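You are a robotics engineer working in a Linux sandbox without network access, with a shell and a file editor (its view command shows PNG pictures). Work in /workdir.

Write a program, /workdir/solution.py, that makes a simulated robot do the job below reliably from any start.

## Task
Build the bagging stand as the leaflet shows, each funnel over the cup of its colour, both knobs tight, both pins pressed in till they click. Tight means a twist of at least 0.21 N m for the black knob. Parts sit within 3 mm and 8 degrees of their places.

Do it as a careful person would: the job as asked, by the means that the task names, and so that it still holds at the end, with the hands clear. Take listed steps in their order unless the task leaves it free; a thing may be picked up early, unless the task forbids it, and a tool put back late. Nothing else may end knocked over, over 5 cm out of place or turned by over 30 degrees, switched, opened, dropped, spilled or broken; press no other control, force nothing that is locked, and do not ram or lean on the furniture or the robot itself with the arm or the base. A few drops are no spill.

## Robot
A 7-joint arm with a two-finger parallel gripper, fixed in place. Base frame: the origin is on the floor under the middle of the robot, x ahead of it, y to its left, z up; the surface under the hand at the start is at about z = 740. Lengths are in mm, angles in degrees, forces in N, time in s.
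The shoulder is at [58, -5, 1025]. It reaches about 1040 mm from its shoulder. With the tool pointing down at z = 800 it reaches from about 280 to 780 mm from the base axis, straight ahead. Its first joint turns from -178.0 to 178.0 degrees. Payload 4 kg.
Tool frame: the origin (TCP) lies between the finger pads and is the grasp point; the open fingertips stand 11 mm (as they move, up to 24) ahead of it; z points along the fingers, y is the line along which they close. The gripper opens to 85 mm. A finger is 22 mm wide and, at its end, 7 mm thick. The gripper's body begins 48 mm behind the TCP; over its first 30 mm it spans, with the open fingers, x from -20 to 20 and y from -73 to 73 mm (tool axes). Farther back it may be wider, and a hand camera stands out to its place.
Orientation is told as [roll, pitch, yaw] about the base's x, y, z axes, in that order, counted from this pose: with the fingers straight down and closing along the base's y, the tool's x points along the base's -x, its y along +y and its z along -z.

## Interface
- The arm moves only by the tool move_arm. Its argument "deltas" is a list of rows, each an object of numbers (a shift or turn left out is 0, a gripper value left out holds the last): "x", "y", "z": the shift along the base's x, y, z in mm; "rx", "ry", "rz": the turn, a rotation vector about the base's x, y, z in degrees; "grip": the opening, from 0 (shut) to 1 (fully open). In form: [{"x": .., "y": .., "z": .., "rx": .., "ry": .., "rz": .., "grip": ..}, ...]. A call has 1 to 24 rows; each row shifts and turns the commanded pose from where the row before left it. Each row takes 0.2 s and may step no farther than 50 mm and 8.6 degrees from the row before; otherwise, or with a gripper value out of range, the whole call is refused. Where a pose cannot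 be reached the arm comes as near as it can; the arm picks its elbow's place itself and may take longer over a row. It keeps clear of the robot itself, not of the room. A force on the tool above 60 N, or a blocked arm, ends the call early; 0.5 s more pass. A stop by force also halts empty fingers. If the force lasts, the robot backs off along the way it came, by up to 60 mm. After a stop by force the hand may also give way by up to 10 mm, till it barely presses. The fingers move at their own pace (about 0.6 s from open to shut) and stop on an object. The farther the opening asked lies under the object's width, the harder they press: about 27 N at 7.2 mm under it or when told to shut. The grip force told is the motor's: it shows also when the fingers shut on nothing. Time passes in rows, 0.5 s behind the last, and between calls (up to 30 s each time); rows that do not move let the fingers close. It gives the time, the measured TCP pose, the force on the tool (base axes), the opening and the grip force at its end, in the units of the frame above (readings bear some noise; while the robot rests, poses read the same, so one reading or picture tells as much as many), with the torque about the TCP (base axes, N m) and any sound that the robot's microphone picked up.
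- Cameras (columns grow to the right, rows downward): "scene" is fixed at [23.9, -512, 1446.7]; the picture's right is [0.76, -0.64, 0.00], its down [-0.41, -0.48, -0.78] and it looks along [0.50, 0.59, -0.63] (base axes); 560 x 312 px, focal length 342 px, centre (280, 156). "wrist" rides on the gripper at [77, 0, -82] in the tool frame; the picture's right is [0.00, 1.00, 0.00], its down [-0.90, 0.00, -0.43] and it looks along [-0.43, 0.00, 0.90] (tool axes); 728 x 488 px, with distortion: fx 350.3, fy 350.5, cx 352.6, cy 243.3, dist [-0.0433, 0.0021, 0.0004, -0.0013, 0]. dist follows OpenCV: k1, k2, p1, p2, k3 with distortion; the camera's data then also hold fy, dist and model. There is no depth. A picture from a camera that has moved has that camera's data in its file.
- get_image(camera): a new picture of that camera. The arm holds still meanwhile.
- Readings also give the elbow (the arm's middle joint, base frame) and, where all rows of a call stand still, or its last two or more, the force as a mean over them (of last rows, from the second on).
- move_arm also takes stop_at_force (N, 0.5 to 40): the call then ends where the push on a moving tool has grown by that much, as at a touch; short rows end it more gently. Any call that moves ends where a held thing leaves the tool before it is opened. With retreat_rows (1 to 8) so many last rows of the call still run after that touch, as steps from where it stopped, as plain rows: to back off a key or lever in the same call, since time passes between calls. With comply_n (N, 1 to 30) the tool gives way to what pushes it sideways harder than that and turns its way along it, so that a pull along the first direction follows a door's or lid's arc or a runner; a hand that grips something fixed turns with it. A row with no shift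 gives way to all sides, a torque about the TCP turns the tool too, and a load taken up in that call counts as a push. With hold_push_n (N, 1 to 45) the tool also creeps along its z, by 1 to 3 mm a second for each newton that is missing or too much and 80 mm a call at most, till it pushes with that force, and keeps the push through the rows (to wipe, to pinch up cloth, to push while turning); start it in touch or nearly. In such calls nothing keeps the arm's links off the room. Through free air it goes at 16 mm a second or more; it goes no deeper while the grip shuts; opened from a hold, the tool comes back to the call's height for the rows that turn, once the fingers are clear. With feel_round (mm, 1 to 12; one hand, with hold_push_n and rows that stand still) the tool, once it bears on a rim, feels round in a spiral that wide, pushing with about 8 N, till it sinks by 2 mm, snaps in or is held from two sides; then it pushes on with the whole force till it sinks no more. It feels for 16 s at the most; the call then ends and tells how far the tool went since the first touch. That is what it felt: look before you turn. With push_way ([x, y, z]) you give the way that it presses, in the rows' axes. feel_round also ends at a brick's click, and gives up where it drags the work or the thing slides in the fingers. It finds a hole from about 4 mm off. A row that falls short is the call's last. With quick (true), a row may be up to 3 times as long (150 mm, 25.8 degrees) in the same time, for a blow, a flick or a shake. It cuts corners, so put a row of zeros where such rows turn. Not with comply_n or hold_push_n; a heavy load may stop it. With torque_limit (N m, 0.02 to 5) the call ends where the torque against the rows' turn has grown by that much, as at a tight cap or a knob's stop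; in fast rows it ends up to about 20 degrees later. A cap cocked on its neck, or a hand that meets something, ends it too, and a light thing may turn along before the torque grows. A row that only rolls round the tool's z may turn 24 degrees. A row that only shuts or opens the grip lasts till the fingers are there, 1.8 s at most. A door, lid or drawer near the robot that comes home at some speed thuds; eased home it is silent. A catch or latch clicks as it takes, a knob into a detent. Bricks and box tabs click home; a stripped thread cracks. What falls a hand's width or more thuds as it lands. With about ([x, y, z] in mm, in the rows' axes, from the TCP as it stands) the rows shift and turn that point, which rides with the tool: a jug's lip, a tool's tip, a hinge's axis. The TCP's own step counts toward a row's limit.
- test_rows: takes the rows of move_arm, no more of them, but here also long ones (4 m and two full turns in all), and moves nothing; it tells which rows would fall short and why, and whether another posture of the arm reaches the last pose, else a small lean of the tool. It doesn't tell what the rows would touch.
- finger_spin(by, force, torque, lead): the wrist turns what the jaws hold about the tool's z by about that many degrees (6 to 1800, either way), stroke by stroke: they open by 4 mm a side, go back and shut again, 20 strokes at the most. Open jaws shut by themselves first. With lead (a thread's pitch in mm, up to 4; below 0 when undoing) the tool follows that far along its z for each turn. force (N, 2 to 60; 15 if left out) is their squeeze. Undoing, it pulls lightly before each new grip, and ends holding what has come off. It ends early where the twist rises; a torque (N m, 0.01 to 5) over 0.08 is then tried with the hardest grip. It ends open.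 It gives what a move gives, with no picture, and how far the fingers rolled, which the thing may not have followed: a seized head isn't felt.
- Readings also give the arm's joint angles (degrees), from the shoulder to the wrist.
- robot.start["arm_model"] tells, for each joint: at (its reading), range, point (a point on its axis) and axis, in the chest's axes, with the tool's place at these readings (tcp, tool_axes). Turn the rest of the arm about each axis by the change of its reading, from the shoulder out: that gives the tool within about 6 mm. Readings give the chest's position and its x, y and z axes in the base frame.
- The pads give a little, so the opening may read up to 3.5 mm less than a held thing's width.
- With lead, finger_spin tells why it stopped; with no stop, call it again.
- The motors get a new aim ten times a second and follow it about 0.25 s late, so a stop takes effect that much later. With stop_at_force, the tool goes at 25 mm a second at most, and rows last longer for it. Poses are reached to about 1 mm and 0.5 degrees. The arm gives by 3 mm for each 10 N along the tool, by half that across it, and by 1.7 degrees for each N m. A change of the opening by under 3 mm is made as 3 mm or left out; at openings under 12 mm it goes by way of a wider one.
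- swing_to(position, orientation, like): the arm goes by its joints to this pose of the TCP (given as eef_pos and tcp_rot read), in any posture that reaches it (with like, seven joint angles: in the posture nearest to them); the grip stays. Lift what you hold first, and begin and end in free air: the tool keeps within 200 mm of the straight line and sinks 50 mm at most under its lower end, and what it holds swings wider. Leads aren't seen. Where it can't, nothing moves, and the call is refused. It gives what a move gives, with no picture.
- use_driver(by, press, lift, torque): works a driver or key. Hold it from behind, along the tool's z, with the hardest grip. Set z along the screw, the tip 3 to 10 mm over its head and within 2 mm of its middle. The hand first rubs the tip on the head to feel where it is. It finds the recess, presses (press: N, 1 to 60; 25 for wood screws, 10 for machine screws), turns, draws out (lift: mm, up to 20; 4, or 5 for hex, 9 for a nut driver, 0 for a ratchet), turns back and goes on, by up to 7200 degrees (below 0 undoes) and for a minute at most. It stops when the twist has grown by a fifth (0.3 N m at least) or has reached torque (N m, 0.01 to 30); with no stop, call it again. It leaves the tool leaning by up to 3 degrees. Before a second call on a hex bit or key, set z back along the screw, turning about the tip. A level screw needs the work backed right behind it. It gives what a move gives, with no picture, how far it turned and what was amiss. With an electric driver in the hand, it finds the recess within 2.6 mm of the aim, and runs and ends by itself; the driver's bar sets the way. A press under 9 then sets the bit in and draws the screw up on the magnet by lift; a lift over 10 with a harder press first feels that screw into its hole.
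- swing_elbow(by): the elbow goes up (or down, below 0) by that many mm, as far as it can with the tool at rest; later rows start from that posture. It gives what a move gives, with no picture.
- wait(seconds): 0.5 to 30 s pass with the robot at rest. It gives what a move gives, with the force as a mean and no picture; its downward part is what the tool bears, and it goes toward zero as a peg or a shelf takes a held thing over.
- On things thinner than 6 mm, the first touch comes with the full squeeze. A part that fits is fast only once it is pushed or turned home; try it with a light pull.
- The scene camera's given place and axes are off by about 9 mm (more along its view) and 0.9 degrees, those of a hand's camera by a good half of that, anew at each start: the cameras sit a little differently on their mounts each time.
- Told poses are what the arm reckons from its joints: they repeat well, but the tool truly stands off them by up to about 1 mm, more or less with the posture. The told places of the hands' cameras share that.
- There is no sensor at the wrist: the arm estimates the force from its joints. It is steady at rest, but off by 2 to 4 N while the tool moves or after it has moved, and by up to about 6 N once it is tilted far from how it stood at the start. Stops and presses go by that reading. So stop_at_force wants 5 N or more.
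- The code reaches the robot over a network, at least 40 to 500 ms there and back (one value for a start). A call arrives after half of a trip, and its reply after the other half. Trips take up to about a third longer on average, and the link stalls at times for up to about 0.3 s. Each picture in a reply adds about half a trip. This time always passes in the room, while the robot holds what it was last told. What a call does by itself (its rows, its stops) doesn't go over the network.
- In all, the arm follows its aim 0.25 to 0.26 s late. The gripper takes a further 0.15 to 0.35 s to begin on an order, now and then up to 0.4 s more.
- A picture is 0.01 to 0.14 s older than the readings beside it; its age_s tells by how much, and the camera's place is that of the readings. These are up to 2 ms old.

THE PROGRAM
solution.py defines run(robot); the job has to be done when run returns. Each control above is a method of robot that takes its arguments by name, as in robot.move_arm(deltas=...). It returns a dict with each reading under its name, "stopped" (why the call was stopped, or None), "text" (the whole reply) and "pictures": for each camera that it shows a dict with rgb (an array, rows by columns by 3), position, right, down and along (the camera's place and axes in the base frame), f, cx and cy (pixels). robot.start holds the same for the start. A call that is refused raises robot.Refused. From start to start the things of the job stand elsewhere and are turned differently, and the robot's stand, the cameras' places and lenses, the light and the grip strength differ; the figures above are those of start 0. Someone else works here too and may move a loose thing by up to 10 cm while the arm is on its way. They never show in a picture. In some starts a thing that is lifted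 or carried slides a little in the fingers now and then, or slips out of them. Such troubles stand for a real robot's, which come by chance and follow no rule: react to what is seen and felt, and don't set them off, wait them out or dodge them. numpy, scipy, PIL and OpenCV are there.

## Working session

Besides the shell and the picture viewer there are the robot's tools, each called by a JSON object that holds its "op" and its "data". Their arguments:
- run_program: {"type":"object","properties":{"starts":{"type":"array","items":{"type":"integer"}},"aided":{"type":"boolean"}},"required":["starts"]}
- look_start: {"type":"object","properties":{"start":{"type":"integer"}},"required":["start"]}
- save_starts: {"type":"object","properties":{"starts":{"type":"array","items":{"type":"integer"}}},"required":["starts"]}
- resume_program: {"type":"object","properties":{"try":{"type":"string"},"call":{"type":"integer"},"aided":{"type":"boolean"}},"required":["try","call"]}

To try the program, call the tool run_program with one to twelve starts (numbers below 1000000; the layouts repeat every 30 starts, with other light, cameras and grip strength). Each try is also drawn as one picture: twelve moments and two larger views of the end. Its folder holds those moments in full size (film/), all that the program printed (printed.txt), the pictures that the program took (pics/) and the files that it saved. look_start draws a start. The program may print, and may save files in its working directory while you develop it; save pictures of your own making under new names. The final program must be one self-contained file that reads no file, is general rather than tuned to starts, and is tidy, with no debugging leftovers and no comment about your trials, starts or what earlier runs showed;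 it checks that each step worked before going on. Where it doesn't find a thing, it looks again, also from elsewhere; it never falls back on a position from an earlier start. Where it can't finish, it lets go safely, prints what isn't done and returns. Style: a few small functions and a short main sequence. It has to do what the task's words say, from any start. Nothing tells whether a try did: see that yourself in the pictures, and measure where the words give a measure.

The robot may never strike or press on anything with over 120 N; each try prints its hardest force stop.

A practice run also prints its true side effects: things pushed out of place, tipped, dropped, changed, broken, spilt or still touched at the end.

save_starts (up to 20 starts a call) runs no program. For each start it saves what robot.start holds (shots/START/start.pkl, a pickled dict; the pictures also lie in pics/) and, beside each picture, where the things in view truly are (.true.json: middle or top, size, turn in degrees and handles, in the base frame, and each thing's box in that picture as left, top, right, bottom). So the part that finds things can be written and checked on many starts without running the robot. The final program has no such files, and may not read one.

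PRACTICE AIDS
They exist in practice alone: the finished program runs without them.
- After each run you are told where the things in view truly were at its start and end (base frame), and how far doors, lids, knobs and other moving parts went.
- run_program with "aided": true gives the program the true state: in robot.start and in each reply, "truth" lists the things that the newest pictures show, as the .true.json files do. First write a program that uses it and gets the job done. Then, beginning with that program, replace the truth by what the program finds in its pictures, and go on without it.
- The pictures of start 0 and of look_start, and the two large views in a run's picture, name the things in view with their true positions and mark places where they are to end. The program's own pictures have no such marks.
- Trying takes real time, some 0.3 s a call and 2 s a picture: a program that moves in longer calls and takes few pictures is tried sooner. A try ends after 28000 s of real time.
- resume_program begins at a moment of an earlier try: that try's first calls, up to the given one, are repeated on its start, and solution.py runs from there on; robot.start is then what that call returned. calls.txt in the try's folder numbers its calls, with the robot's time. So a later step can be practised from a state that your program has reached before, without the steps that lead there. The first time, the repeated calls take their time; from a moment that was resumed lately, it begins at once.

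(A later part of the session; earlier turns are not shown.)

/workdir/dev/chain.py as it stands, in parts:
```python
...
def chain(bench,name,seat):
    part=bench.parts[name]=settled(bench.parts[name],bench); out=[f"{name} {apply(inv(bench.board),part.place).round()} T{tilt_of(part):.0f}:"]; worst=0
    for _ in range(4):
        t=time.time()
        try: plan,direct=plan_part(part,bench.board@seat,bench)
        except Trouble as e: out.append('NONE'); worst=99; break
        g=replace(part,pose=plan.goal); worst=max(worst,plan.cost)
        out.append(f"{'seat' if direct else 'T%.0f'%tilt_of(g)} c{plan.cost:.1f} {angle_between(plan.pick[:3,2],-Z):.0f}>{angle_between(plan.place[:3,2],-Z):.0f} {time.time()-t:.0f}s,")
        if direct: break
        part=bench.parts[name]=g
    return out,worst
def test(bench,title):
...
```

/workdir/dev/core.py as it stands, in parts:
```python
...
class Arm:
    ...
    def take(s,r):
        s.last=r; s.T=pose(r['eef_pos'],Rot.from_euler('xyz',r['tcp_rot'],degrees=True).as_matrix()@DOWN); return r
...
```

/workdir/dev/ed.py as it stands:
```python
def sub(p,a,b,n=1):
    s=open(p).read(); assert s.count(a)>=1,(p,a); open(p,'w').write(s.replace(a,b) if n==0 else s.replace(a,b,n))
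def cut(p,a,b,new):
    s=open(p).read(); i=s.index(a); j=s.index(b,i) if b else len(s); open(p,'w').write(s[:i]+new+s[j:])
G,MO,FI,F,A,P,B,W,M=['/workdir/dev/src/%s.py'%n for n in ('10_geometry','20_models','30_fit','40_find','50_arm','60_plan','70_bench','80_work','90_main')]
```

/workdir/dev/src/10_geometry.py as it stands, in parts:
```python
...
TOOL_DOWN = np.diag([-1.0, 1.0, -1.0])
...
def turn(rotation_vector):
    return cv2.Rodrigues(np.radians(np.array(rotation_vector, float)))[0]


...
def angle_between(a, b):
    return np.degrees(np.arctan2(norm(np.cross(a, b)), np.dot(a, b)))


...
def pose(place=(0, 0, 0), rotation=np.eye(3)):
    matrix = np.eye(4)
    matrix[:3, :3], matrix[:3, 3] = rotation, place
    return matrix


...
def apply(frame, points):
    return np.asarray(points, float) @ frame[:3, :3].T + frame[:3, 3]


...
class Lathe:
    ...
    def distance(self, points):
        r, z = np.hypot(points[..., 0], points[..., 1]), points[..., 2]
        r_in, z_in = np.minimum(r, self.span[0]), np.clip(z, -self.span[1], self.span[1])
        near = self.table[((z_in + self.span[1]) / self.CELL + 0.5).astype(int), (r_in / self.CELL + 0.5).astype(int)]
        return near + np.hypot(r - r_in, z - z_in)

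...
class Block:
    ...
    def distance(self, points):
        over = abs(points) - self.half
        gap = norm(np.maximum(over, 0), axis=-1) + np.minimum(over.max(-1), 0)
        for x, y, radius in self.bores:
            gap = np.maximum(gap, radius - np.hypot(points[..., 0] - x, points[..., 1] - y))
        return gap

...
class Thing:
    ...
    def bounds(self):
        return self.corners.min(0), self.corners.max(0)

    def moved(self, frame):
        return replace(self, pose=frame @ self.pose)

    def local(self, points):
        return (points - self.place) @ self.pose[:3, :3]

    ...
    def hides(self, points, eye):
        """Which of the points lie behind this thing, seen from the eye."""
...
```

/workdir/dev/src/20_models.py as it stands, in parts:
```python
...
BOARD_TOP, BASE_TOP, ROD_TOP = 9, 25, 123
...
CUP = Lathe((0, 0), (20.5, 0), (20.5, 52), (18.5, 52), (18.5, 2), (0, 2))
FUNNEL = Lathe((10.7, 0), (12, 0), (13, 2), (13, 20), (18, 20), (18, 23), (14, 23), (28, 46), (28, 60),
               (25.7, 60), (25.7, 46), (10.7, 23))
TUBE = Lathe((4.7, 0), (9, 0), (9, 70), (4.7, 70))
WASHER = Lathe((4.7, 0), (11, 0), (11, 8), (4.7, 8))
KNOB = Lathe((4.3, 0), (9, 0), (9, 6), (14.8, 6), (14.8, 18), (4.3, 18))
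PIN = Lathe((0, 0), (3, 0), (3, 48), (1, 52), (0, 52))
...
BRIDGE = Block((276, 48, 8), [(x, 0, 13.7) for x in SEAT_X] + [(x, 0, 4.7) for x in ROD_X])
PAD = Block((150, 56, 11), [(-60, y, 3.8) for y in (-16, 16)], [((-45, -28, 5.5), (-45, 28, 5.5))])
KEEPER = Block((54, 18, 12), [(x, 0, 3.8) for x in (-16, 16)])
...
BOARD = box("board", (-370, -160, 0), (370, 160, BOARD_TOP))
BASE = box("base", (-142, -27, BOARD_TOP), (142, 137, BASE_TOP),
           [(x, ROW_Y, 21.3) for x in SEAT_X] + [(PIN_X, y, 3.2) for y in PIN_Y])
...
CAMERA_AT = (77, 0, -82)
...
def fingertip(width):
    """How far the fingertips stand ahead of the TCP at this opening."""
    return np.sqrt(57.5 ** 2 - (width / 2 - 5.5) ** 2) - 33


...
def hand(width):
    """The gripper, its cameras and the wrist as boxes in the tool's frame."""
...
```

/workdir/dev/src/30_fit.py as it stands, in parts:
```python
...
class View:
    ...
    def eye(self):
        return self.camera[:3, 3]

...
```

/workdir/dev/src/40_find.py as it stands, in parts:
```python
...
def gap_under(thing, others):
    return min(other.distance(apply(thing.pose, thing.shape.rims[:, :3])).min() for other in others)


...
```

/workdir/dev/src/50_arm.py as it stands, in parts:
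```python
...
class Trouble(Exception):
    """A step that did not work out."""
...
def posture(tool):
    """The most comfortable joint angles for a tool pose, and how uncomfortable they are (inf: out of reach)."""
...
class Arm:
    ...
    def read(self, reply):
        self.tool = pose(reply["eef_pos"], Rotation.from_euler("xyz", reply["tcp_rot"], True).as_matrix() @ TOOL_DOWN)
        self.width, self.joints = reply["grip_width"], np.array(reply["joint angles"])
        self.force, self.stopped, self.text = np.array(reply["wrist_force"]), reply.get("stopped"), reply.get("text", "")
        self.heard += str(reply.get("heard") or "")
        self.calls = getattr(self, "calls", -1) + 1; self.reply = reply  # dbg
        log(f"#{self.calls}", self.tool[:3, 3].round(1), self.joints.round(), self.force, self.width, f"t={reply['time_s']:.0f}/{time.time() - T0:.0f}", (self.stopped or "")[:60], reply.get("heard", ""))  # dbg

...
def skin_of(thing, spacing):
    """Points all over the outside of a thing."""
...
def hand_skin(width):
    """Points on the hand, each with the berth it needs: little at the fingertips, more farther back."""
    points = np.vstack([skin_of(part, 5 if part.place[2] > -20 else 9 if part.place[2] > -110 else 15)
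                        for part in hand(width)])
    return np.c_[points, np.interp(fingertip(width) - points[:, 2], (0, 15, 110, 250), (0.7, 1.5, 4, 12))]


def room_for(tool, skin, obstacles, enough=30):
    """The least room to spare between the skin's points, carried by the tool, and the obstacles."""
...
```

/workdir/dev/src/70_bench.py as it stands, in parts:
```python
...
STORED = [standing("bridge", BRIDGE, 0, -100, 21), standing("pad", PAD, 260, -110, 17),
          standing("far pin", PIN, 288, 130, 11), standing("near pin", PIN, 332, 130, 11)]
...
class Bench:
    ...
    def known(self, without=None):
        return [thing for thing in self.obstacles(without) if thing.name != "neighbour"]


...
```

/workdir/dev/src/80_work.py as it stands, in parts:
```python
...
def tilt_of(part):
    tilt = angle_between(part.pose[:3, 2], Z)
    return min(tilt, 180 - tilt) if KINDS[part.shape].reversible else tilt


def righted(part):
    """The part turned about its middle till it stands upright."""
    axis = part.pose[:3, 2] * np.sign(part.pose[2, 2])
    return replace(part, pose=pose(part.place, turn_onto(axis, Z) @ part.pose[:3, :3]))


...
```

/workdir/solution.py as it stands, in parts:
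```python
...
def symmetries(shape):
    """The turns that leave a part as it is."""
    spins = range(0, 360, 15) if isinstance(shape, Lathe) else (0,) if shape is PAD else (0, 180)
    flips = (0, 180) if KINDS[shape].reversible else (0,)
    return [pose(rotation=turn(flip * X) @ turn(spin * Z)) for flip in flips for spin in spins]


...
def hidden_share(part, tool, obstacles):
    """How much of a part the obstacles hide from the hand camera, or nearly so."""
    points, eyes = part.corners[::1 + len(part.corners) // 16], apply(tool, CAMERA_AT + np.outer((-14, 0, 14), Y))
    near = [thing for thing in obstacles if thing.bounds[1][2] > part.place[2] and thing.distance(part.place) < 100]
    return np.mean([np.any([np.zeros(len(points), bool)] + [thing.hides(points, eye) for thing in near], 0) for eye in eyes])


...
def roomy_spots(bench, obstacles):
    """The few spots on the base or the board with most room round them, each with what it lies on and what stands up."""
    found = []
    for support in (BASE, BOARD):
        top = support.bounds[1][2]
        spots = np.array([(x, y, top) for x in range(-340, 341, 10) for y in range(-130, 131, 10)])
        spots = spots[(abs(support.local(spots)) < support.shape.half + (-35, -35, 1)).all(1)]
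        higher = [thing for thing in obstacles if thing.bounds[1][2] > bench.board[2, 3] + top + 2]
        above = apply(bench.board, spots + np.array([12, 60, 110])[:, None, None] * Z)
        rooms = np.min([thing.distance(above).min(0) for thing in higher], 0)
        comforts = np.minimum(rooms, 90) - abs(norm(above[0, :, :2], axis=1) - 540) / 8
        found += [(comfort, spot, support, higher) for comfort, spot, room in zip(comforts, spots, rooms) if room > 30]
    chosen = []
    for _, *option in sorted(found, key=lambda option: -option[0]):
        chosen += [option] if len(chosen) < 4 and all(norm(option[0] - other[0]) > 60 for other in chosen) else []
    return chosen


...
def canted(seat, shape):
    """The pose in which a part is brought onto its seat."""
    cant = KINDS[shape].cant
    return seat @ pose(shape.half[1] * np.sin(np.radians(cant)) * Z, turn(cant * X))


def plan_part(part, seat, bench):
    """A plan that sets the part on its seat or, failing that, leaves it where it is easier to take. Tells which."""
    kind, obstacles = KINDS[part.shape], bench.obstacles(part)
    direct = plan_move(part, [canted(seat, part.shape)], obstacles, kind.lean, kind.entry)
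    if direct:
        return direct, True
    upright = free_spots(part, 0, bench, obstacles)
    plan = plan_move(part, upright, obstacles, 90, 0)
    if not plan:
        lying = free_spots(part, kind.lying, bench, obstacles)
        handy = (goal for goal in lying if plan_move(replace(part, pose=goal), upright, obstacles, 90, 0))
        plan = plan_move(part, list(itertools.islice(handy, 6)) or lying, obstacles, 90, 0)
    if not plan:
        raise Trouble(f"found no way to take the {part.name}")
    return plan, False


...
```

```bash
cat /tmp/c1.txt /tmp/c2.txt
```

```text
009_start61
  left tube [234. 285.  35.] T0: seat c6.1 24>24 2s,
  right tube [262. 345.  35.] T0: T0 c3.7 35>35 3s, seat c1.7 0>0 5s,
  missing right washer
009_start62
  right tube [142. 193.  21.] T69: T90 c5.6 21>0 17s, T0 c6.7 45>45 2s, seat c1.7 0>0 5s,
  left washer [211. 164.  11.] T48: NONE
  right washer [245. 231.   4.] T0: NONE
  right knob [336. 240.   9.] T0: T0 c2.3 24>24 0s, seat c0.4 0>0 0s,
009_start63
  right knob [271. 202.   9.] T0: T0 c0.7 12>12 0s, seat c0.4 0>0 0s,
009_start64
  missing blue cup
  missing red cup
  right knob [362. 175.   6.] T22: T0 c2.0 15>12 0s, seat c0.4 0>0 0s,
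  blue funnel [-357.  221.   20.] T70: T71 c6.4 32>19 4s, T0 c6.4 16>55 1s, seat c0.0 0>0 0s,
  yellow funnel [-428.  -32.   21.] T70: T71 c5.1 8>16 5s, T0 c4.8 43>35 1s, seat c0.0 0>0 0s,
009_start66
  left tube [282. 203.  10.] T90: T0 c7.3 35>55 2s, seat c1.7 0>0 6s,
  right tube [237. 201.  10.] T90: T0 c7.6 35>55 2s, seat c1.7 0>0 7s,
  left washer [ 10. 167.   9.] T34: T90 c8.4 20>55 82s, T90 c4.8 15>0 94s, T90 c4.0 12>12 81s, T90 c4.0 12>12 78s,
  right knob [301. 315.   9.] T0: T0 c5.9 35>35 1s, seat c0.4 0>0 0s,
009_start68
  blue cup [-418. -119.   20.] T91: T90 c4.1 16>12 9s, T0 c7.9 38>55 1s, seat c0.0 0>0 0s,
  right knob [173.  96.  18.] T0: seat c4.5 0>0 1s,
  red funnel [-418.   42.   22.] T70: T71 c4.7 20>15 7s, seat c4.4 48>24 0s,
009_start70
  red cup [-420.  -71.   19.] T91: T90 c4.1 14>12 10s, T0 c8.0 38>55 1s, seat c0.1 0>0 0s,
  left washer [263. 263.   4.] T0: seat c5.3 12>12 1s,
  right washer [131. 164.  10.] T44: T90 c6.5 1>45 71s, T90 c4.1 24>24 78s, T90 c3.8 24>24 75s, T90 c3.8 24>24 78s,
  left knob [  45. -169.   12.] T47: T0 c4.5 2>45 2s, seat c0.4 0>0 0s,
  right knob [273. 355.   9.] T0: T0 c6.3 45>45 2s, seat c0.4 0>0 0s,
  red funnel [-398.   91.   21.] T72: T71 c3.9 7>7 8s, T0 c8.3 16>55 1s, seat c0.0 0>0 0s,
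009_start74
  right washer [290. 164.  10.] T47: T90 c6.7 3>45 81s, T90 c4.1 12>12 88s, T90 c4.0 24>24 78s, T90 c4.0 24>24 77s,
  right knob [369. 186.  14.] T89: T90 c6.6 17>0 15s, T0 c7.7 38>55 2s, seat c0.4 0>0 0s,
  blue funnel [-400.  192.   20.] T71: T71 c5.0 22>19 6s, T0 c8.3 16>55 1s, seat c0.0 0>0 0s,
  keeper [380. -31.   9.] T35: NONE
009_start76
  missing yellow cup
  red cup [-419.   -7.   19.] T92: T90 c4.6 9>0 9s, T0 c6.6 38>55 1s, seat c0.1 0>0 0s,
  right knob [377. 106.  15.] T51: T0 c2.0 27>24 0s, seat c0.4 0>0 0s,
009_start77
  yellow cup [-421.  124.   19.] T91: T90 c4.6 13>12 12s, T0 c5.2 35>55 3s, seat c0.0 0>0 0s,
  left tube [ 42. 195.  16.] T78: T90 c5.5 12>0 19s, T0 c7.9 35>55 2s, seat c1.7 0>0 6s,
  missing right tube
  missing right washer
  right knob [290. 292.   9.] T0: T0 c2.7 24>24 1s, seat c0.4 0>0 0s,
```

```bash
cd /workdir && kill -- -$(cat /tmp/bash_jobs.1000/dbeaf7288f61/pid) 2>/dev/null; cat > dev/src/60_plan.py <<'E'
# ---------------------------------------------------------------- planning grasps

@dataclass(frozen=True, eq=False)
class Kind:
    """How a kind of part is handled. It is held across its own y axis, spun about its z as the hold says."""
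    entry: float            # how far above its seat it begins to engage
    holds: tuple            # (x, z, spin): where the pads take it, best first
    depths: tuple           # how far the fingertips reach past that point, best first
    lean: float             # the most that the hand may lean when it sets the part in
    reversible: bool = False
    sides: tuple = (0,)     # how far off the pads' middle that point may lie
    rights: tuple = ()      # tilts from which it falls flat by itself
    lying: float = 90       # its tilt when it lies on its side
    cant: float = 0         # how far it is rolled towards the robot on the way in, to keep the hand off the bridge


OFF_MIDDLE = (0, 4, -4, 7, -7)
KINDS = {CUP: Kind(12, ((0, 14, 0), (0, 4, 0)), (12, 6), 25),
         TUBE: Kind(ROD_TOP - BASE_TOP, ((0, 22, 0), (0, 8, 0), (0, -8, 0)), (14, 7, 3, 0), 25, True),
         BRIDGE: Kind(ROD_TOP - BASE_TOP - 70, ((0, 0, 0),), (9, 2.5), 15, True),
         WASHER: Kind(ROD_TOP - BASE_TOP - 78, ((0, 0, 0),), (2.8, 1, -1), 15, True, OFF_MIDDLE, (22, 45)),
         KNOB: Kind(8, ((0, 3, 0),), (7, 4, 1), 0, False, OFF_MIDDLE),
         FUNNEL: Kind(20, ((0, 23, 0),), (12, 6), 25, lying=71),
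         PIN: Kind(12, ((0, 16, 0), (0, 4, 0)), (10, 2), 45),
         PAD: Kind(40, tuple((x, 0, spin) for x in (-36, 36) for spin in (0, 180)), (3, 1), 35, cant=5.5),
         KEEPER: Kind(29, ((0, 0, 0), (0, 0, 90)), (4.5, 2.5, 0.5), 25, True, OFF_MIDDLE, (20, 38))}
RELEASE = 7
LEANS = sorted({side * lean for lean in (0, 12, 24, 35, 45, 55, 66, 78, 90) for side in (-1, 1)})


@dataclass(frozen=True, eq=False)
class Grasp:
    tool: np.ndarray        # in the part's frame
    width: float
    lean: float = 0
    cost: float = 0


@dataclass
class Plan:
    grasp: Grasp
    opening: float          # of the fingers on the way to the part
    pick: np.ndarray        # the tool's pose on the part
    place: np.ndarray       # the tool's pose with the part at its goal
    cost: float

    @property
    def goal(self):
        return self.place @ inv(self.grasp.tool)


@lru_cache(maxsize=None)
def symmetries(shape):
    """The turns that leave a part as it is."""
    spins = range(0, 360, 15) if isinstance(shape, Lathe) else (0,) if shape is PAD else (0, 180)
    flips = (0, 180) if KINDS[shape].reversible else (0,)
    return np.array([pose(rotation=turn(flip * X) @ turn(spin * Z)) for flip in flips for spin in spins])


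@lru_cache(maxsize=None)
def grasps(shape):
    """All ways to hold a kind of part, cheapest first."""
    kind, found = KINDS[shape], []
    for (i, (x, z, spin)), (j, depth), lean, side in itertools.product(enumerate(kind.holds), enumerate(kind.depths),
                                                                       LEANS, kind.sides):
        width = round(2 * abs(turn(spin * Z)[:, 1]) @ shape.half)
        tool = pose((x, 0, z), turn(spin * Z) @ turn(lean * Y) @ TOOL_DOWN) @ pose((side, 0, depth - fingertip(width)))
        found.append(Grasp(tool, width, lean, 0.3 * i + 0.6 * j + abs(lean) / 20 + abs(side) / 7))
    return sorted(found, key=lambda grasp: grasp.cost)


def hidden_share(part, tool, obstacles):
    """How much of a part the obstacles hide from the hand camera, or nearly so."""
    points, eyes = part.corners[::1 + len(part.corners) // 16], apply(tool, CAMERA_AT + np.outer((-14, 0, 14), Y))
    near = [thing for thing in obstacles if thing.bounds[1][2] > part.place[2] and thing.distance(part.place) < 100]
    return np.mean([np.any([np.zeros(len(points), bool)] + [thing.hides(points, eye) for thing in near], 0) for eye in eyes])


def plausible(tools, width, obstacles):
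    """Which of the tool poses point down enough and keep the hand's corners out of the large obstacles."""
    corners = np.vstack([part.corners for part in hand(width) if isinstance(part.shape, Block)])
    kept = np.flatnonzero(tools[:, 2, 2] < -0.53)
    for thing in [thing for thing in obstacles if thing.shape.half.max() > 130]:
        points = corners @ tools[kept, :3, :3].transpose(0, 2, 1) + tools[kept, None, :3, 3]
        kept = kept[thing.distance(points).min(1) > 0.5]
    return kept


def best_tool(part, poses, grasp, opening, ways, obstacles):
    """Of these poses of a grasped part, the hand's most comfortable one with room for the fingers and the ways out."""
    best, tools = (np.inf, None), poses @ grasp.tool
    shut, opened = hand_skin(grasp.width), hand_skin(round(opening))
    body, fingers = opened[opened[:, 2] < -15], opened[opened[:, 2] >= -15]
    rated = [(posture(tools[k])[1] + (angle_between(tools[k, :3, 2], -Z) / 50) ** 2, k)
             for k in plausible(tools, grasp.width, obstacles)]
    for cost, k in sorted(rated):
        if cost + 0.1 >= best[0]:
            break
        tool, thing = tools[k], replace(part, pose=poses[k])
        checks = [(tool, shut, obstacles)] + [(way(tool), opened, [*obstacles, thing]) for way in ways]
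        if all(room_for(*check, 3) >= 0 and np.isfinite(posture(check[0])[1]) for check in checks):
            tall = [other for other in obstacles if other.bounds[1][2] > apply(tool, fingers[:, :3])[:, 2].min()]
            cost += (12 - min(room_for(way(tool), body, obstacles, 12) for way in ways)) / 6
            cost += (5 - room_for(tool, fingers, tall, 5)) / 3 + 3 * hidden_share(thing, ways[-1](tool), obstacles)
            best = min(best, (cost, tool), key=lambda option: option[0])
    return best


def raised(height):
    return lambda tool: pose(height * Z) @ tool


def drawn_back(distance):
    return lambda tool: tool @ pose(-distance * Z)


def placing(part, goals, obstacles, entry=0, most_lean=90):
    """Gives a function that tells, for a grasp, the cost and the tool's pose to set the part at the best of the goals."""
    ways_out = [raised(h) for h in (entry + 25, *np.linspace(0, entry + 10, 2 + int(entry / 15)))]
    poses = (np.reshape(goals, (-1, 1, 4, 4)) @ symmetries(part.shape)).reshape(-1, 4, 4)

    @lru_cache(maxsize=None)
    def place(grasp):
        allowed = poses if abs(grasp.lean) <= most_lean else poses[:0]
        return best_tool(part, allowed, grasp, grasp.width + RELEASE, ways_out, obstacles)

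    return place


def plan_move(part, place, obstacles, failed=()):
    """The best way to take a part and to place it, or None. Grasps that have failed before count as dearer."""
    best, ways_in = None, [raised(20)] + [drawn_back(d) for d in (0, 15, 45)]
    for grasp, gap in itertools.product(grasps(part.shape), (16, 8)):
        cost = grasp.cost + (16 - gap) / 8 + 1.5 * failed.count(grasp)
        if best and cost + 0.3 >= best.cost or place(grasp)[1] is None:
            continue
        cost += place(grasp)[0]
        if best is None or cost < best.cost:
            extra, pick = best_tool(part, part.pose @ symmetries(part.shape), grasp, grasp.width + gap, ways_in, obstacles)
            if pick is not None and (best is None or cost + extra < best.cost):
                best = Plan(grasp, grasp.width + gap, pick, place(grasp)[1], cost + extra)
    return best


def roomy_spots(bench, obstacles):
    """The few spots on the base or the board with most room round them, each with what it lies on and what stands up."""
    found = []
    for support in (BASE, BOARD):
        top = support.bounds[1][2]
        spots = np.array([(x, y, top) for x in range(-340, 341, 10) for y in range(-130, 131, 10)])
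        spots = spots[(abs(support.local(spots)) < support.shape.half + (-35, -35, 1)).all(1)]
        higher = [thing for thing in obstacles if thing.bounds[1][2] > bench.board[2, 3] + top + 2]
        above = apply(bench.board, spots + np.array([12, 60, 110])[:, None, None] * Z)
        rooms = np.min([thing.distance(above).min(0) for thing in higher], 0)
        comforts = np.minimum(rooms, 90) - abs(norm(above[0, :, :2], axis=1) - 540) / 8
        found += [(comfort, spot, support, higher) for comfort, spot, room in zip(comforts, spots, rooms) if room > 30]
    chosen = []
    for _, *option in sorted(found, key=lambda option: -option[0]):
        chosen += [option] if len(chosen) < 4 and all(norm(option[0] - other[0]) > 60 for other in chosen) else []
    return chosen


def free_spots(part, tilts, bench, obstacles):
    """Poses, a little above the ground, in which the part can be left with one of these tilts."""
    holders = [bench.board @ stored.pose for stored in STORED if stored.name == part.name and tilts[0] == 0]
    if holders:
        return holders
    axes = [Y] if isinstance(part.shape, Lathe) else [X, Y]
    ways = [turn(yaw * Z) @ turn(tilt * axis) for tilt in tilts for axis in axes
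            for yaw in range(0, 360, 45 if tilt or len(axes) > 1 else 360)]
    skin, found = np.pad(skin_of(replace(part, pose=np.eye(4)), 8), ((0, 0), (0, 1))), []
    for (spot, support, higher), way in itertools.product(roomy_spots(bench, obstacles), ways):
        there = pose(spot + (3 - (part.shape.hull @ way.T)[:, 2].min()) * Z, way)
        foot = apply(there, part.shape.hull * 1.15) * (1, 1, 0) + (spot[2] - 4) * Z
        if np.mean(support.distance(foot) < 0) > 0.97 and room_for(bench.board @ there, skin, higher) > 12:
            found.append(bench.board @ there)
    return found


def canted(seat, shape):
    """The pose in which a part is brought onto its seat."""
    cant = KINDS[shape].cant
    return seat @ pose(shape.half[1] * np.sin(np.radians(cant)) * Z, turn(cant * X))


def plan_staging(part, bench, obstacles, failed):
    """A plan that stands the part up on a free spot or, failing that, lays it down so that it can be stood up."""
    kind = KINDS[part.shape]
    for tilt in (0, *kind.rights):
        upright = placing(part, free_spots(part, [tilt], bench, obstacles), obstacles)
        plan = plan_move(part, upright, obstacles, failed)
        if plan:
            return plan
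    lying = free_spots(part, [kind.lying], bench, obstacles)
    handy = (goal for goal in lying if plan_move(replace(part, pose=raised(-3)(goal)), upright, obstacles))
    return plan_move(part, placing(part, list(itertools.islice(handy, 6)) or lying, obstacles), obstacles, failed)


def plan_part(part, seat, bench, failed=()):
    """A plan that sets the part on its seat or, failing that, leaves it where it is easier to take. Tells which."""
    kind, obstacles = KINDS[part.shape], bench.obstacles(part)
    direct = plan_move(part, placing(part, [canted(seat, part.shape)], obstacles, kind.entry, kind.lean), obstacles, failed)
    plan = direct or plan_staging(part, bench, obstacles, failed)
    if not plan:
        raise Trouble(f"found no way to take the {part.name}")
    return plan, plan is direct


E
python - <<'E'
exec(open('/workdir/dev/ed.py').read())
sub('/workdir/dev/chain.py',"g=replace(part,pose=plan.goal); worst=max(worst,plan.cost)","g=replace(part,pose=raised(-3)(plan.goal)); worst=max(worst,plan.cost); gr=plan.grasp; cp=inv(gr.tool)[:3,3]")
sub('/workdir/dev/chain.py',"{time.time()-t:.0f}s,\")","w{gr.width}+{plan.opening-gr.width} at({cp[0]:.0f},{fingertip(gr.width)-cp[2]:.0f}) {time.time()-t:.0f}s,\")")
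sub('/workdir/dev/chain.py',"        part=bench.parts[name]=g\n","        if KINDS[part.shape].rights and 1<tilt_of(g)<50: g=righted(g); g=g.moved(pose((3-gap_under(g.moved(pose(3*Z)),bench.known(g)))*Z))\n        part=bench.parts[name]=g\n")
E
(timeout 500 python dev/chain.py 1 4 6 7 > /tmp/c1.txt 2>&1 &  timeout 500 python dev/chain.py 10 11 0 3 > /tmp/c2.txt 2>&1; wait); cat /tmp/c1.txt /tmp/c2.txt
```

```text
009_start62
  right tube [142. 193.  21.] T69: T90 c5.5 10>12 w18+16 at(8,9) 20s, T0 c6.7 45>45 w18+16 at(16,-16) 16s, seat c1.7 0>0 w18+16 at(-0,-8) 3s,
  left washer [211. 164.  11.] T48: T0 c6.6 18>55 w22+16 at(-7,3) 8s, seat c0.4 0>0 w22+16 at(-0,3) 0s,
  right washer [245. 231.   4.] T0: T0 c6.6 24>24 w22+8 at(-4,-1) 8s, seat c0.4 0>0 w22+16 at(-0,3) 0s,
  right knob [336. 240.   9.] T0: T0 c2.3 24>24 w30+16 at(-1,4) 3s, seat c0.4 0>0 w30+16 at(-0,4) 0s,
009_start66
  left tube [282. 203.  10.] T90: T0 c7.3 35>55 w18+16 at(-7,5) 17s, seat c1.7 0>0 w18+16 at(-0,-8) 4s,
  right tube [237. 201.  10.] T90: T0 c7.6 35>55 w18+16 at(-7,5) 20s, seat c1.7 0>0 w18+16 at(-0,-8) 4s,
  left washer [ 10. 167.   9.] T34: T0 c4.5 15>24 w22+16 at(4,1) 7s, seat c0.4 0>0 w22+16 at(-0,3) 0s,
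  right knob [301. 315.   9.] T0: T0 c5.8 35>35 w30+16 at(2,2) 8s, seat c0.4 0>0 w30+16 at(-0,4) 0s,
009_start70
  red cup [-420.  -71.   19.] T91: T90 c4.1 14>12 w41+16 at(-14,9) 4s, T0 c8.1 38>55 w41+16 at(-3,4) 2s, seat c0.1 0>0 w41+16 at(-0,-2) 0s,
  left washer [263. 263.   4.] T0: seat c5.1 12>12 w22+16 at(7,-1) 3s,
  right washer [131. 164.  10.] T44: T0 c5.7 21>45 w22+16 at(7,1) 8s, seat c0.5 0>0 w22+16 at(-0,3) 0s,
  left knob [  45. -169.   12.] T47: T0 c4.5 12>45 w30+16 at(2,5) 7s, seat c0.4 0>0 w30+16 at(-0,4) 0s,
  right knob [273. 355.   9.] T0: T0 c6.4 45>45 w30+16 at(2,2) 9s, seat c0.4 0>0 w30+16 at(-0,4) 0s,
  red funnel [-398.   91.   21.] T72: T71 c3.9 7>7 w56+16 at(-22,7) 4s, T0 c8.3 16>55 w56+16 at(-19,-7) 1s, seat c0.0 0>0 w56+16 at(-0,-11) 0s,
009_start74
  right washer [290. 164.  10.] T47: T0 c6.3 3>45 w22+16 at(4,-1) 8s, seat c0.5 0>0 w22+16 at(-0,3) 0s,
  right knob [369. 186.  14.] T89: T90 c6.6 17>0 w30+16 at(3,4) 14s, T0 c6.5 35>55 w30+16 at(-2,5) 8s, seat c0.4 0>0 w30+16 at(-0,4) 0s,
  blue funnel [-400.  192.   20.] T71: T71 c5.0 22>19 w56+16 at(-23,12) 3s, T0 c8.3 16>55 w56+16 at(-19,-7) 1s, seat c0.0 0>0 w56+16 at(-0,-11) 0s,
  keeper [380. -31.   9.] T35: T0 c1.7 35>0 w54+16 at(4,4) 2s, seat c1.6 12>12 w18+16 at(-0,2) 0s,
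009_start78
  left tube [194. 190.  26.] T56: T0 c6.0 9>55 w18+16 at(-7,19) 17s, seat c1.7 0>0 w18+16 at(-0,-8) 3s,
  right tube [139. 190.  27.] T55: T0 c6.0 10>55 w18+16 at(-7,19) 20s, seat c1.7 0>0 w18+16 at(-0,-8) 4s,
  right washer [ 85. 164.  11.] T51: T0 c7.1 8>45 w22+16 at(4,-1) 7s, seat c0.4 0>0 w22+16 at(-0,3) 0s,
  left knob [ 198. -170.   10.] T11: T0 c2.3 2>12 w30+16 at(1,-2) 3s, seat c0.4 0>0 w30+16 at(-0,4) 0s,
  missing yellow funnel
  red funnel [-408.   28.   22.] T70: T71 c5.5 31>16 w56+16 at(-22,1) 3s, T0 c7.7 31>55 w56+16 at(19,-7) 1s, seat c0.0 0>0 w56+16 at(-0,-11) 0s,
  keeper [  79. -181.   10.] T90: T0 c8.4 45>45 w54+16 at(-0,1) 12s, seat c1.4 12>12 w18+16 at(-0,2) 0s,
009_start84
  left tube [409. 163.  18.] T74: T0 c9.2 52>55 w18+16 at(-7,12) 19s, seat c1.7 0>0 w18+16 at(-0,-8) 4s,
  left knob [294. 187.   9.] T0: T0 c0.7 12>12 w30+16 at(-1,4) 1s, seat c0.4 0>0 w30+16 at(-0,4) 0s,
  blue funnel [-400.  145.   20.] T70: T0 c6.7 31>55 w56+16 at(-19,-7) 1s, seat c0.0 0>0 w56+16 at(-0,-11) 0s,
009_start61
  left tube [234. 285.  35.] T0: seat c6.2 24>24 w18+16 at(9,-20) 12s,
  right tube [262. 345.  35.] T0: T0 c3.7 35>35 w18+16 at(13,-4) 16s, seat c1.7 0>0 w18+16 at(-0,-8) 3s,
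  missing right washer
009_start64
  missing blue cup
  missing red cup
  blue funnel [-357.  221.   20.] T70: T71 c6.4 32>19 w56+16 at(-23,6) 3s, T0 c6.4 16>55 w56+16 at(19,-1) 1s, seat c0.0 0>0 w56+16 at(-0,-11) 0s,
  yellow funnel [-428.  -32.   21.] T70: T71 c4.9 29>15 w56+16 at(-21,-3) 3s, T0 c4.8 43>35 w56+16 at(-13,-13) 1s, seat c0.0 0>0 w56+16 at(-0,-11) 0s,
```

```bash
cd /workdir && ls dev/src && wc -l dev/src/*.py && cat dev/src/60_plan.py
```

```text
10_geometry.py
20_models.py
30_fit.py
40_find.py
50_arm.py
60_plan.py
70_bench.py
80_work.py
90_main.py
  195 dev/src/10_geometry.py
   87 dev/src/20_models.py
  154 dev/src/30_fit.py
  247 dev/src/40_find.py
  233 dev/src/50_arm.py
  208 dev/src/60_plan.py
  136 dev/src/70_bench.py
  393 dev/src/80_work.py
   43 dev/src/90_main.py
 1696 total
# ---------------------------------------------------------------- planning grasps

@dataclass(frozen=True, eq=False)
class Kind:
    """How a kind of part is handled. It is held across its own y axis, spun about its z as the hold says."""
    entry: float            # how far above its seat it begins to engage
    holds: tuple            # (x, z, spin): where the pads take it, best first
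    depths: tuple           # how far the fingertips reach past that point, best first
    lean: float             # the most that the hand may lean when it sets the part in
    reversible: bool = False
    sides: tuple = (0,)     # how far off the pads' middle that point may lie
    rights: tuple = ()      # tilts from which it falls flat by itself
    lying: float = 90       # its tilt when it lies on its side
    cant: float = 0         # how far it is rolled towards the robot on the way in, to keep the hand off the bridge


OFF_MIDDLE = (0, 4, -4, 7, -7)
KINDS = {CUP: Kind(12, ((0, 14, 0), (0, 4, 0)), (12, 6), 25),
         TUBE: Kind(ROD_TOP - BASE_TOP, ((0, 22, 0), (0, 8, 0), (0, -8, 0)), (14, 7, 3, 0), 25, True),
         BRIDGE: Kind(ROD_TOP - BASE_TOP - 70, ((0, 0, 0),), (9, 2.5), 15, True),
         WASHER: Kind(ROD_TOP - BASE_TOP - 78, ((0, 0, 0),), (2.8, 1, -1), 15, True, OFF_MIDDLE, (22, 45)),
         KNOB: Kind(8, ((0, 3, 0),), (7, 4, 1), 0, False, OFF_MIDDLE),
         FUNNEL: Kind(20, ((0, 23, 0),), (12, 6), 25, lying=71),
         PIN: Kind(12, ((0, 16, 0), (0, 4, 0)), (10, 2), 45),
         PAD: Kind(40, tuple((x, 0, spin) for x in (-36, 36) for spin in (0, 180)), (3, 1), 35, cant=5.5),
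         KEEPER: Kind(29, ((0, 0, 0), (0, 0, 90)), (4.5, 2.5, 0.5), 25, True, OFF_MIDDLE, (20, 38))}
RELEASE = 7
LEANS = sorted({side * lean for lean in (0, 12, 24, 35, 45, 55, 66, 78, 90) for side in (-1, 1)})


@dataclass(frozen=True, eq=False)
class Grasp:
    tool: np.ndarray        # in the part's frame
    width: float
    lean: float = 0
    cost: float = 0


@dataclass
class Plan:
    grasp: Grasp
    opening: float          # of the fingers on the way to the part
    pick: np.ndarray        # the tool's pose on the part
    place: np.ndarray       # the tool's pose with the part at its goal
    cost: float

    @property
    def goal(self):
        return self.place @ inv(self.grasp.tool)


@lru_cache(maxsize=None)
def symmetries(shape):
    """The turns that leave a part as it is."""
    spins = range(0, 360, 15) if isinstance(shape, Lathe) else (0,) if shape is PAD else (0, 180)
    flips = (0, 180) if KINDS[shape].reversible else (0,)
    return np.array([pose(rotation=turn(flip * X) @ turn(spin * Z)) for flip in flips for spin in spins])


@lru_cache(maxsize=None)
def grasps(shape):
    """All ways to hold a kind of part, cheapest first."""
    kind, found = KINDS[shape], []
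    for (i, (x, z, spin)), (j, depth), lean, side in itertools.product(enumerate(kind.holds), enumerate(kind.depths),
                                                                       LEANS, kind.sides):
        width = round(2 * abs(turn(spin * Z)[:, 1]) @ shape.half)
        tool = pose((x, 0, z), turn(spin * Z) @ turn(lean * Y) @ TOOL_DOWN) @ pose((side, 0, depth - fingertip(width)))
        found.append(Grasp(tool, width, lean, 0.3 * i + 0.6 * j + abs(lean) / 20 + abs(side) / 7))
    return sorted(found, key=lambda grasp: grasp.cost)


def hidden_share(part, tool, obstacles):
    """How much of a part the obstacles hide from the hand camera, or nearly so."""
    points, eyes = part.corners[::1 + len(part.corners) // 16], apply(tool, CAMERA_AT + np.outer((-14, 0, 14), Y))
    near = [thing for thing in obstacles if thing.bounds[1][2] > part.place[2] and thing.distance(part.place) < 100]
    return np.mean([np.any([np.zeros(len(points), bool)] + [thing.hides(points, eye) for thing in near], 0) for eye in eyes])


def plausible(tools, width, obstacles):
    """Which of the tool poses point down enough and keep the hand's corners out of the large obstacles."""
    corners = np.vstack([part.corners for part in hand(width) if isinstance(part.shape, Block)])
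    kept = np.flatnonzero(tools[:, 2, 2] < -0.53)
    for thing in [thing for thing in obstacles if thing.shape.half.max() > 130]:
        points = corners @ tools[kept, :3, :3].transpose(0, 2, 1) + tools[kept, None, :3, 3]
        kept = kept[thing.distance(points).min(1) > 0.5]
    return kept


def best_tool(part, poses, grasp, opening, ways, obstacles):
    """Of these poses of a grasped part, the hand's most comfortable one with room for the fingers and the ways out."""
    best, tools = (np.inf, None), poses @ grasp.tool
    shut, opened = hand_skin(grasp.width), hand_skin(round(opening))
    body, fingers = opened[opened[:, 2] < -15], opened[opened[:, 2] >= -15]
    rated = [(posture(tools[k])[1] + (angle_between(tools[k, :3, 2], -Z) / 50) ** 2, k)
             for k in plausible(tools, grasp.width, obstacles)]
    for cost, k in sorted(rated):
        if cost + 0.1 >= best[0]:
            break
        tool, thing = tools[k], replace(part, pose=poses[k])
        checks = [(tool, shut, obstacles)] + [(way(tool), opened, [*obstacles, thing]) for way in ways]
        if all(room_for(*check, 3) >= 0 and np.isfinite(posture(check[0])[1]) for check in checks):
            tall = [other for other in obstacles if other.bounds[1][2] > apply(tool, fingers[:, :3])[:, 2].min()]
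            cost += (12 - min(room_for(way(tool), body, obstacles, 12) for way in ways)) / 6
            cost += (5 - room_for(tool, fingers, tall, 5)) / 3 + 3 * hidden_share(thing, ways[-1](tool), obstacles)
            best = min(best, (cost, tool), key=lambda option: option[0])
    return best


def raised(height):
    return lambda tool: pose(height * Z) @ tool


def drawn_back(distance):
    return lambda tool: tool @ pose(-distance * Z)


def placing(part, goals, obstacles, entry=0, most_lean=90):
    """Gives a function that tells, for a grasp, the cost and the tool's pose to set the part at the best of the goals."""
    ways_out = [raised(h) for h in (entry + 25, *np.linspace(0, entry + 10, 2 + int(entry / 15)))]
    poses = (np.reshape(goals, (-1, 1, 4, 4)) @ symmetries(part.shape)).reshape(-1, 4, 4)

    @lru_cache(maxsize=None)
    def place(grasp):
        allowed = poses if abs(grasp.lean) <= most_lean else poses[:0]
        return best_tool(part, allowed, grasp, grasp.width + RELEASE, ways_out, obstacles)

    return place


def plan_move(part, place, obstacles, failed=()):
    """The best way to take a part and to place it, or None. Grasps that have failed before count as dearer."""
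    best, ways_in = None, [raised(20)] + [drawn_back(d) for d in (0, 15, 45)]
    for grasp, gap in itertools.product(grasps(part.shape), (16, 8)):
        cost = grasp.cost + (16 - gap) / 8 + 1.5 * failed.count(grasp)
        if best and cost + 0.3 >= best.cost or place(grasp)[1] is None:
            continue
        cost += place(grasp)[0]
        if best is None or cost < best.cost:
            extra, pick = best_tool(part, part.pose @ symmetries(part.shape), grasp, grasp.width + gap, ways_in, obstacles)
            if pick is not None and (best is None or cost + extra < best.cost):
                best = Plan(grasp, grasp.width + gap, pick, place(grasp)[1], cost + extra)
    return best


def roomy_spots(bench, obstacles):
    """The few spots on the base or the board with most room round them, each with what it lies on and what stands up."""
    found = []
    for support in (BASE, BOARD):
        top = support.bounds[1][2]
        spots = np.array([(x, y, top) for x in range(-340, 341, 10) for y in range(-130, 131, 10)])
        spots = spots[(abs(support.local(spots)) < support.shape.half + (-35, -35, 1)).all(1)]
        higher = [thing for thing in obstacles if thing.bounds[1][2] > bench.board[2, 3] + top + 2]
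        above = apply(bench.board, spots + np.array([12, 60, 110])[:, None, None] * Z)
        rooms = np.min([thing.distance(above).min(0) for thing in higher], 0)
        comforts = np.minimum(rooms, 90) - abs(norm(above[0, :, :2], axis=1) - 540) / 8
        found += [(comfort, spot, support, higher) for comfort, spot, room in zip(comforts, spots, rooms) if room > 30]
    chosen = []
    for _, *option in sorted(found, key=lambda option: -option[0]):
        chosen += [option] if len(chosen) < 4 and all(norm(option[0] - other[0]) > 60 for other in chosen) else []
    return chosen


def free_spots(part, tilts, bench, obstacles):
    """Poses, a little above the ground, in which the part can be left with one of these tilts."""
    holders = [bench.board @ stored.pose for stored in STORED if stored.name == part.name and tilts[0] == 0]
    if holders:
        return holders
    axes = [Y] if isinstance(part.shape, Lathe) else [X, Y]
    ways = [turn(yaw * Z) @ turn(tilt * axis) for tilt in tilts for axis in axes
            for yaw in range(0, 360, 45 if tilt or len(axes) > 1 else 360)]
    skin, found = np.pad(skin_of(replace(part, pose=np.eye(4)), 8), ((0, 0), (0, 1))), []
    for (spot, support, higher), way in itertools.product(roomy_spots(bench, obstacles), ways):
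        there = pose(spot + (3 - (part.shape.hull @ way.T)[:, 2].min()) * Z, way)
        foot = apply(there, part.shape.hull * 1.15) * (1, 1, 0) + (spot[2] - 4) * Z
        if np.mean(support.distance(foot) < 0) > 0.97 and room_for(bench.board @ there, skin, higher) > 12:
            found.append(bench.board @ there)
    return found


def canted(seat, shape):
    """The pose in which a part is brought onto its seat."""
    cant = KINDS[shape].cant
    return seat @ pose(shape.half[1] * np.sin(np.radians(cant)) * Z, turn(cant * X))


def plan_staging(part, bench, obstacles, failed):
    """A plan that stands the part up on a free spot or, failing that, lays it down so that it can be stood up."""
    kind = KINDS[part.shape]
    for tilt in (0, *kind.rights):
        upright = placing(part, free_spots(part, [tilt], bench, obstacles), obstacles)
        plan = plan_move(part, upright, obstacles, failed)
        if plan:
            return plan
    lying = free_spots(part, [kind.lying], bench, obstacles)
    handy = (goal for goal in lying if plan_move(replace(part, pose=raised(-3)(goal)), upright, obstacles))
    return plan_move(part, placing(part, list(itertools.islice(handy, 6)) or lying, obstacles), obstacles, failed)


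def plan_part(part, seat, bench, failed=()):
    """A plan that sets the part on its seat or, failing that, leaves it where it is easier to take. Tells which."""
    kind, obstacles = KINDS[part.shape], bench.obstacles(part)
    direct = plan_move(part, placing(part, [canted(seat, part.shape)], obstacles, kind.entry, kind.lean), obstacles, failed)
    plan = direct or plan_staging(part, bench, obstacles, failed)
    if not plan:
        raise Trouble(f"found no way to take the {part.name}")
    return plan, plan is direct
```

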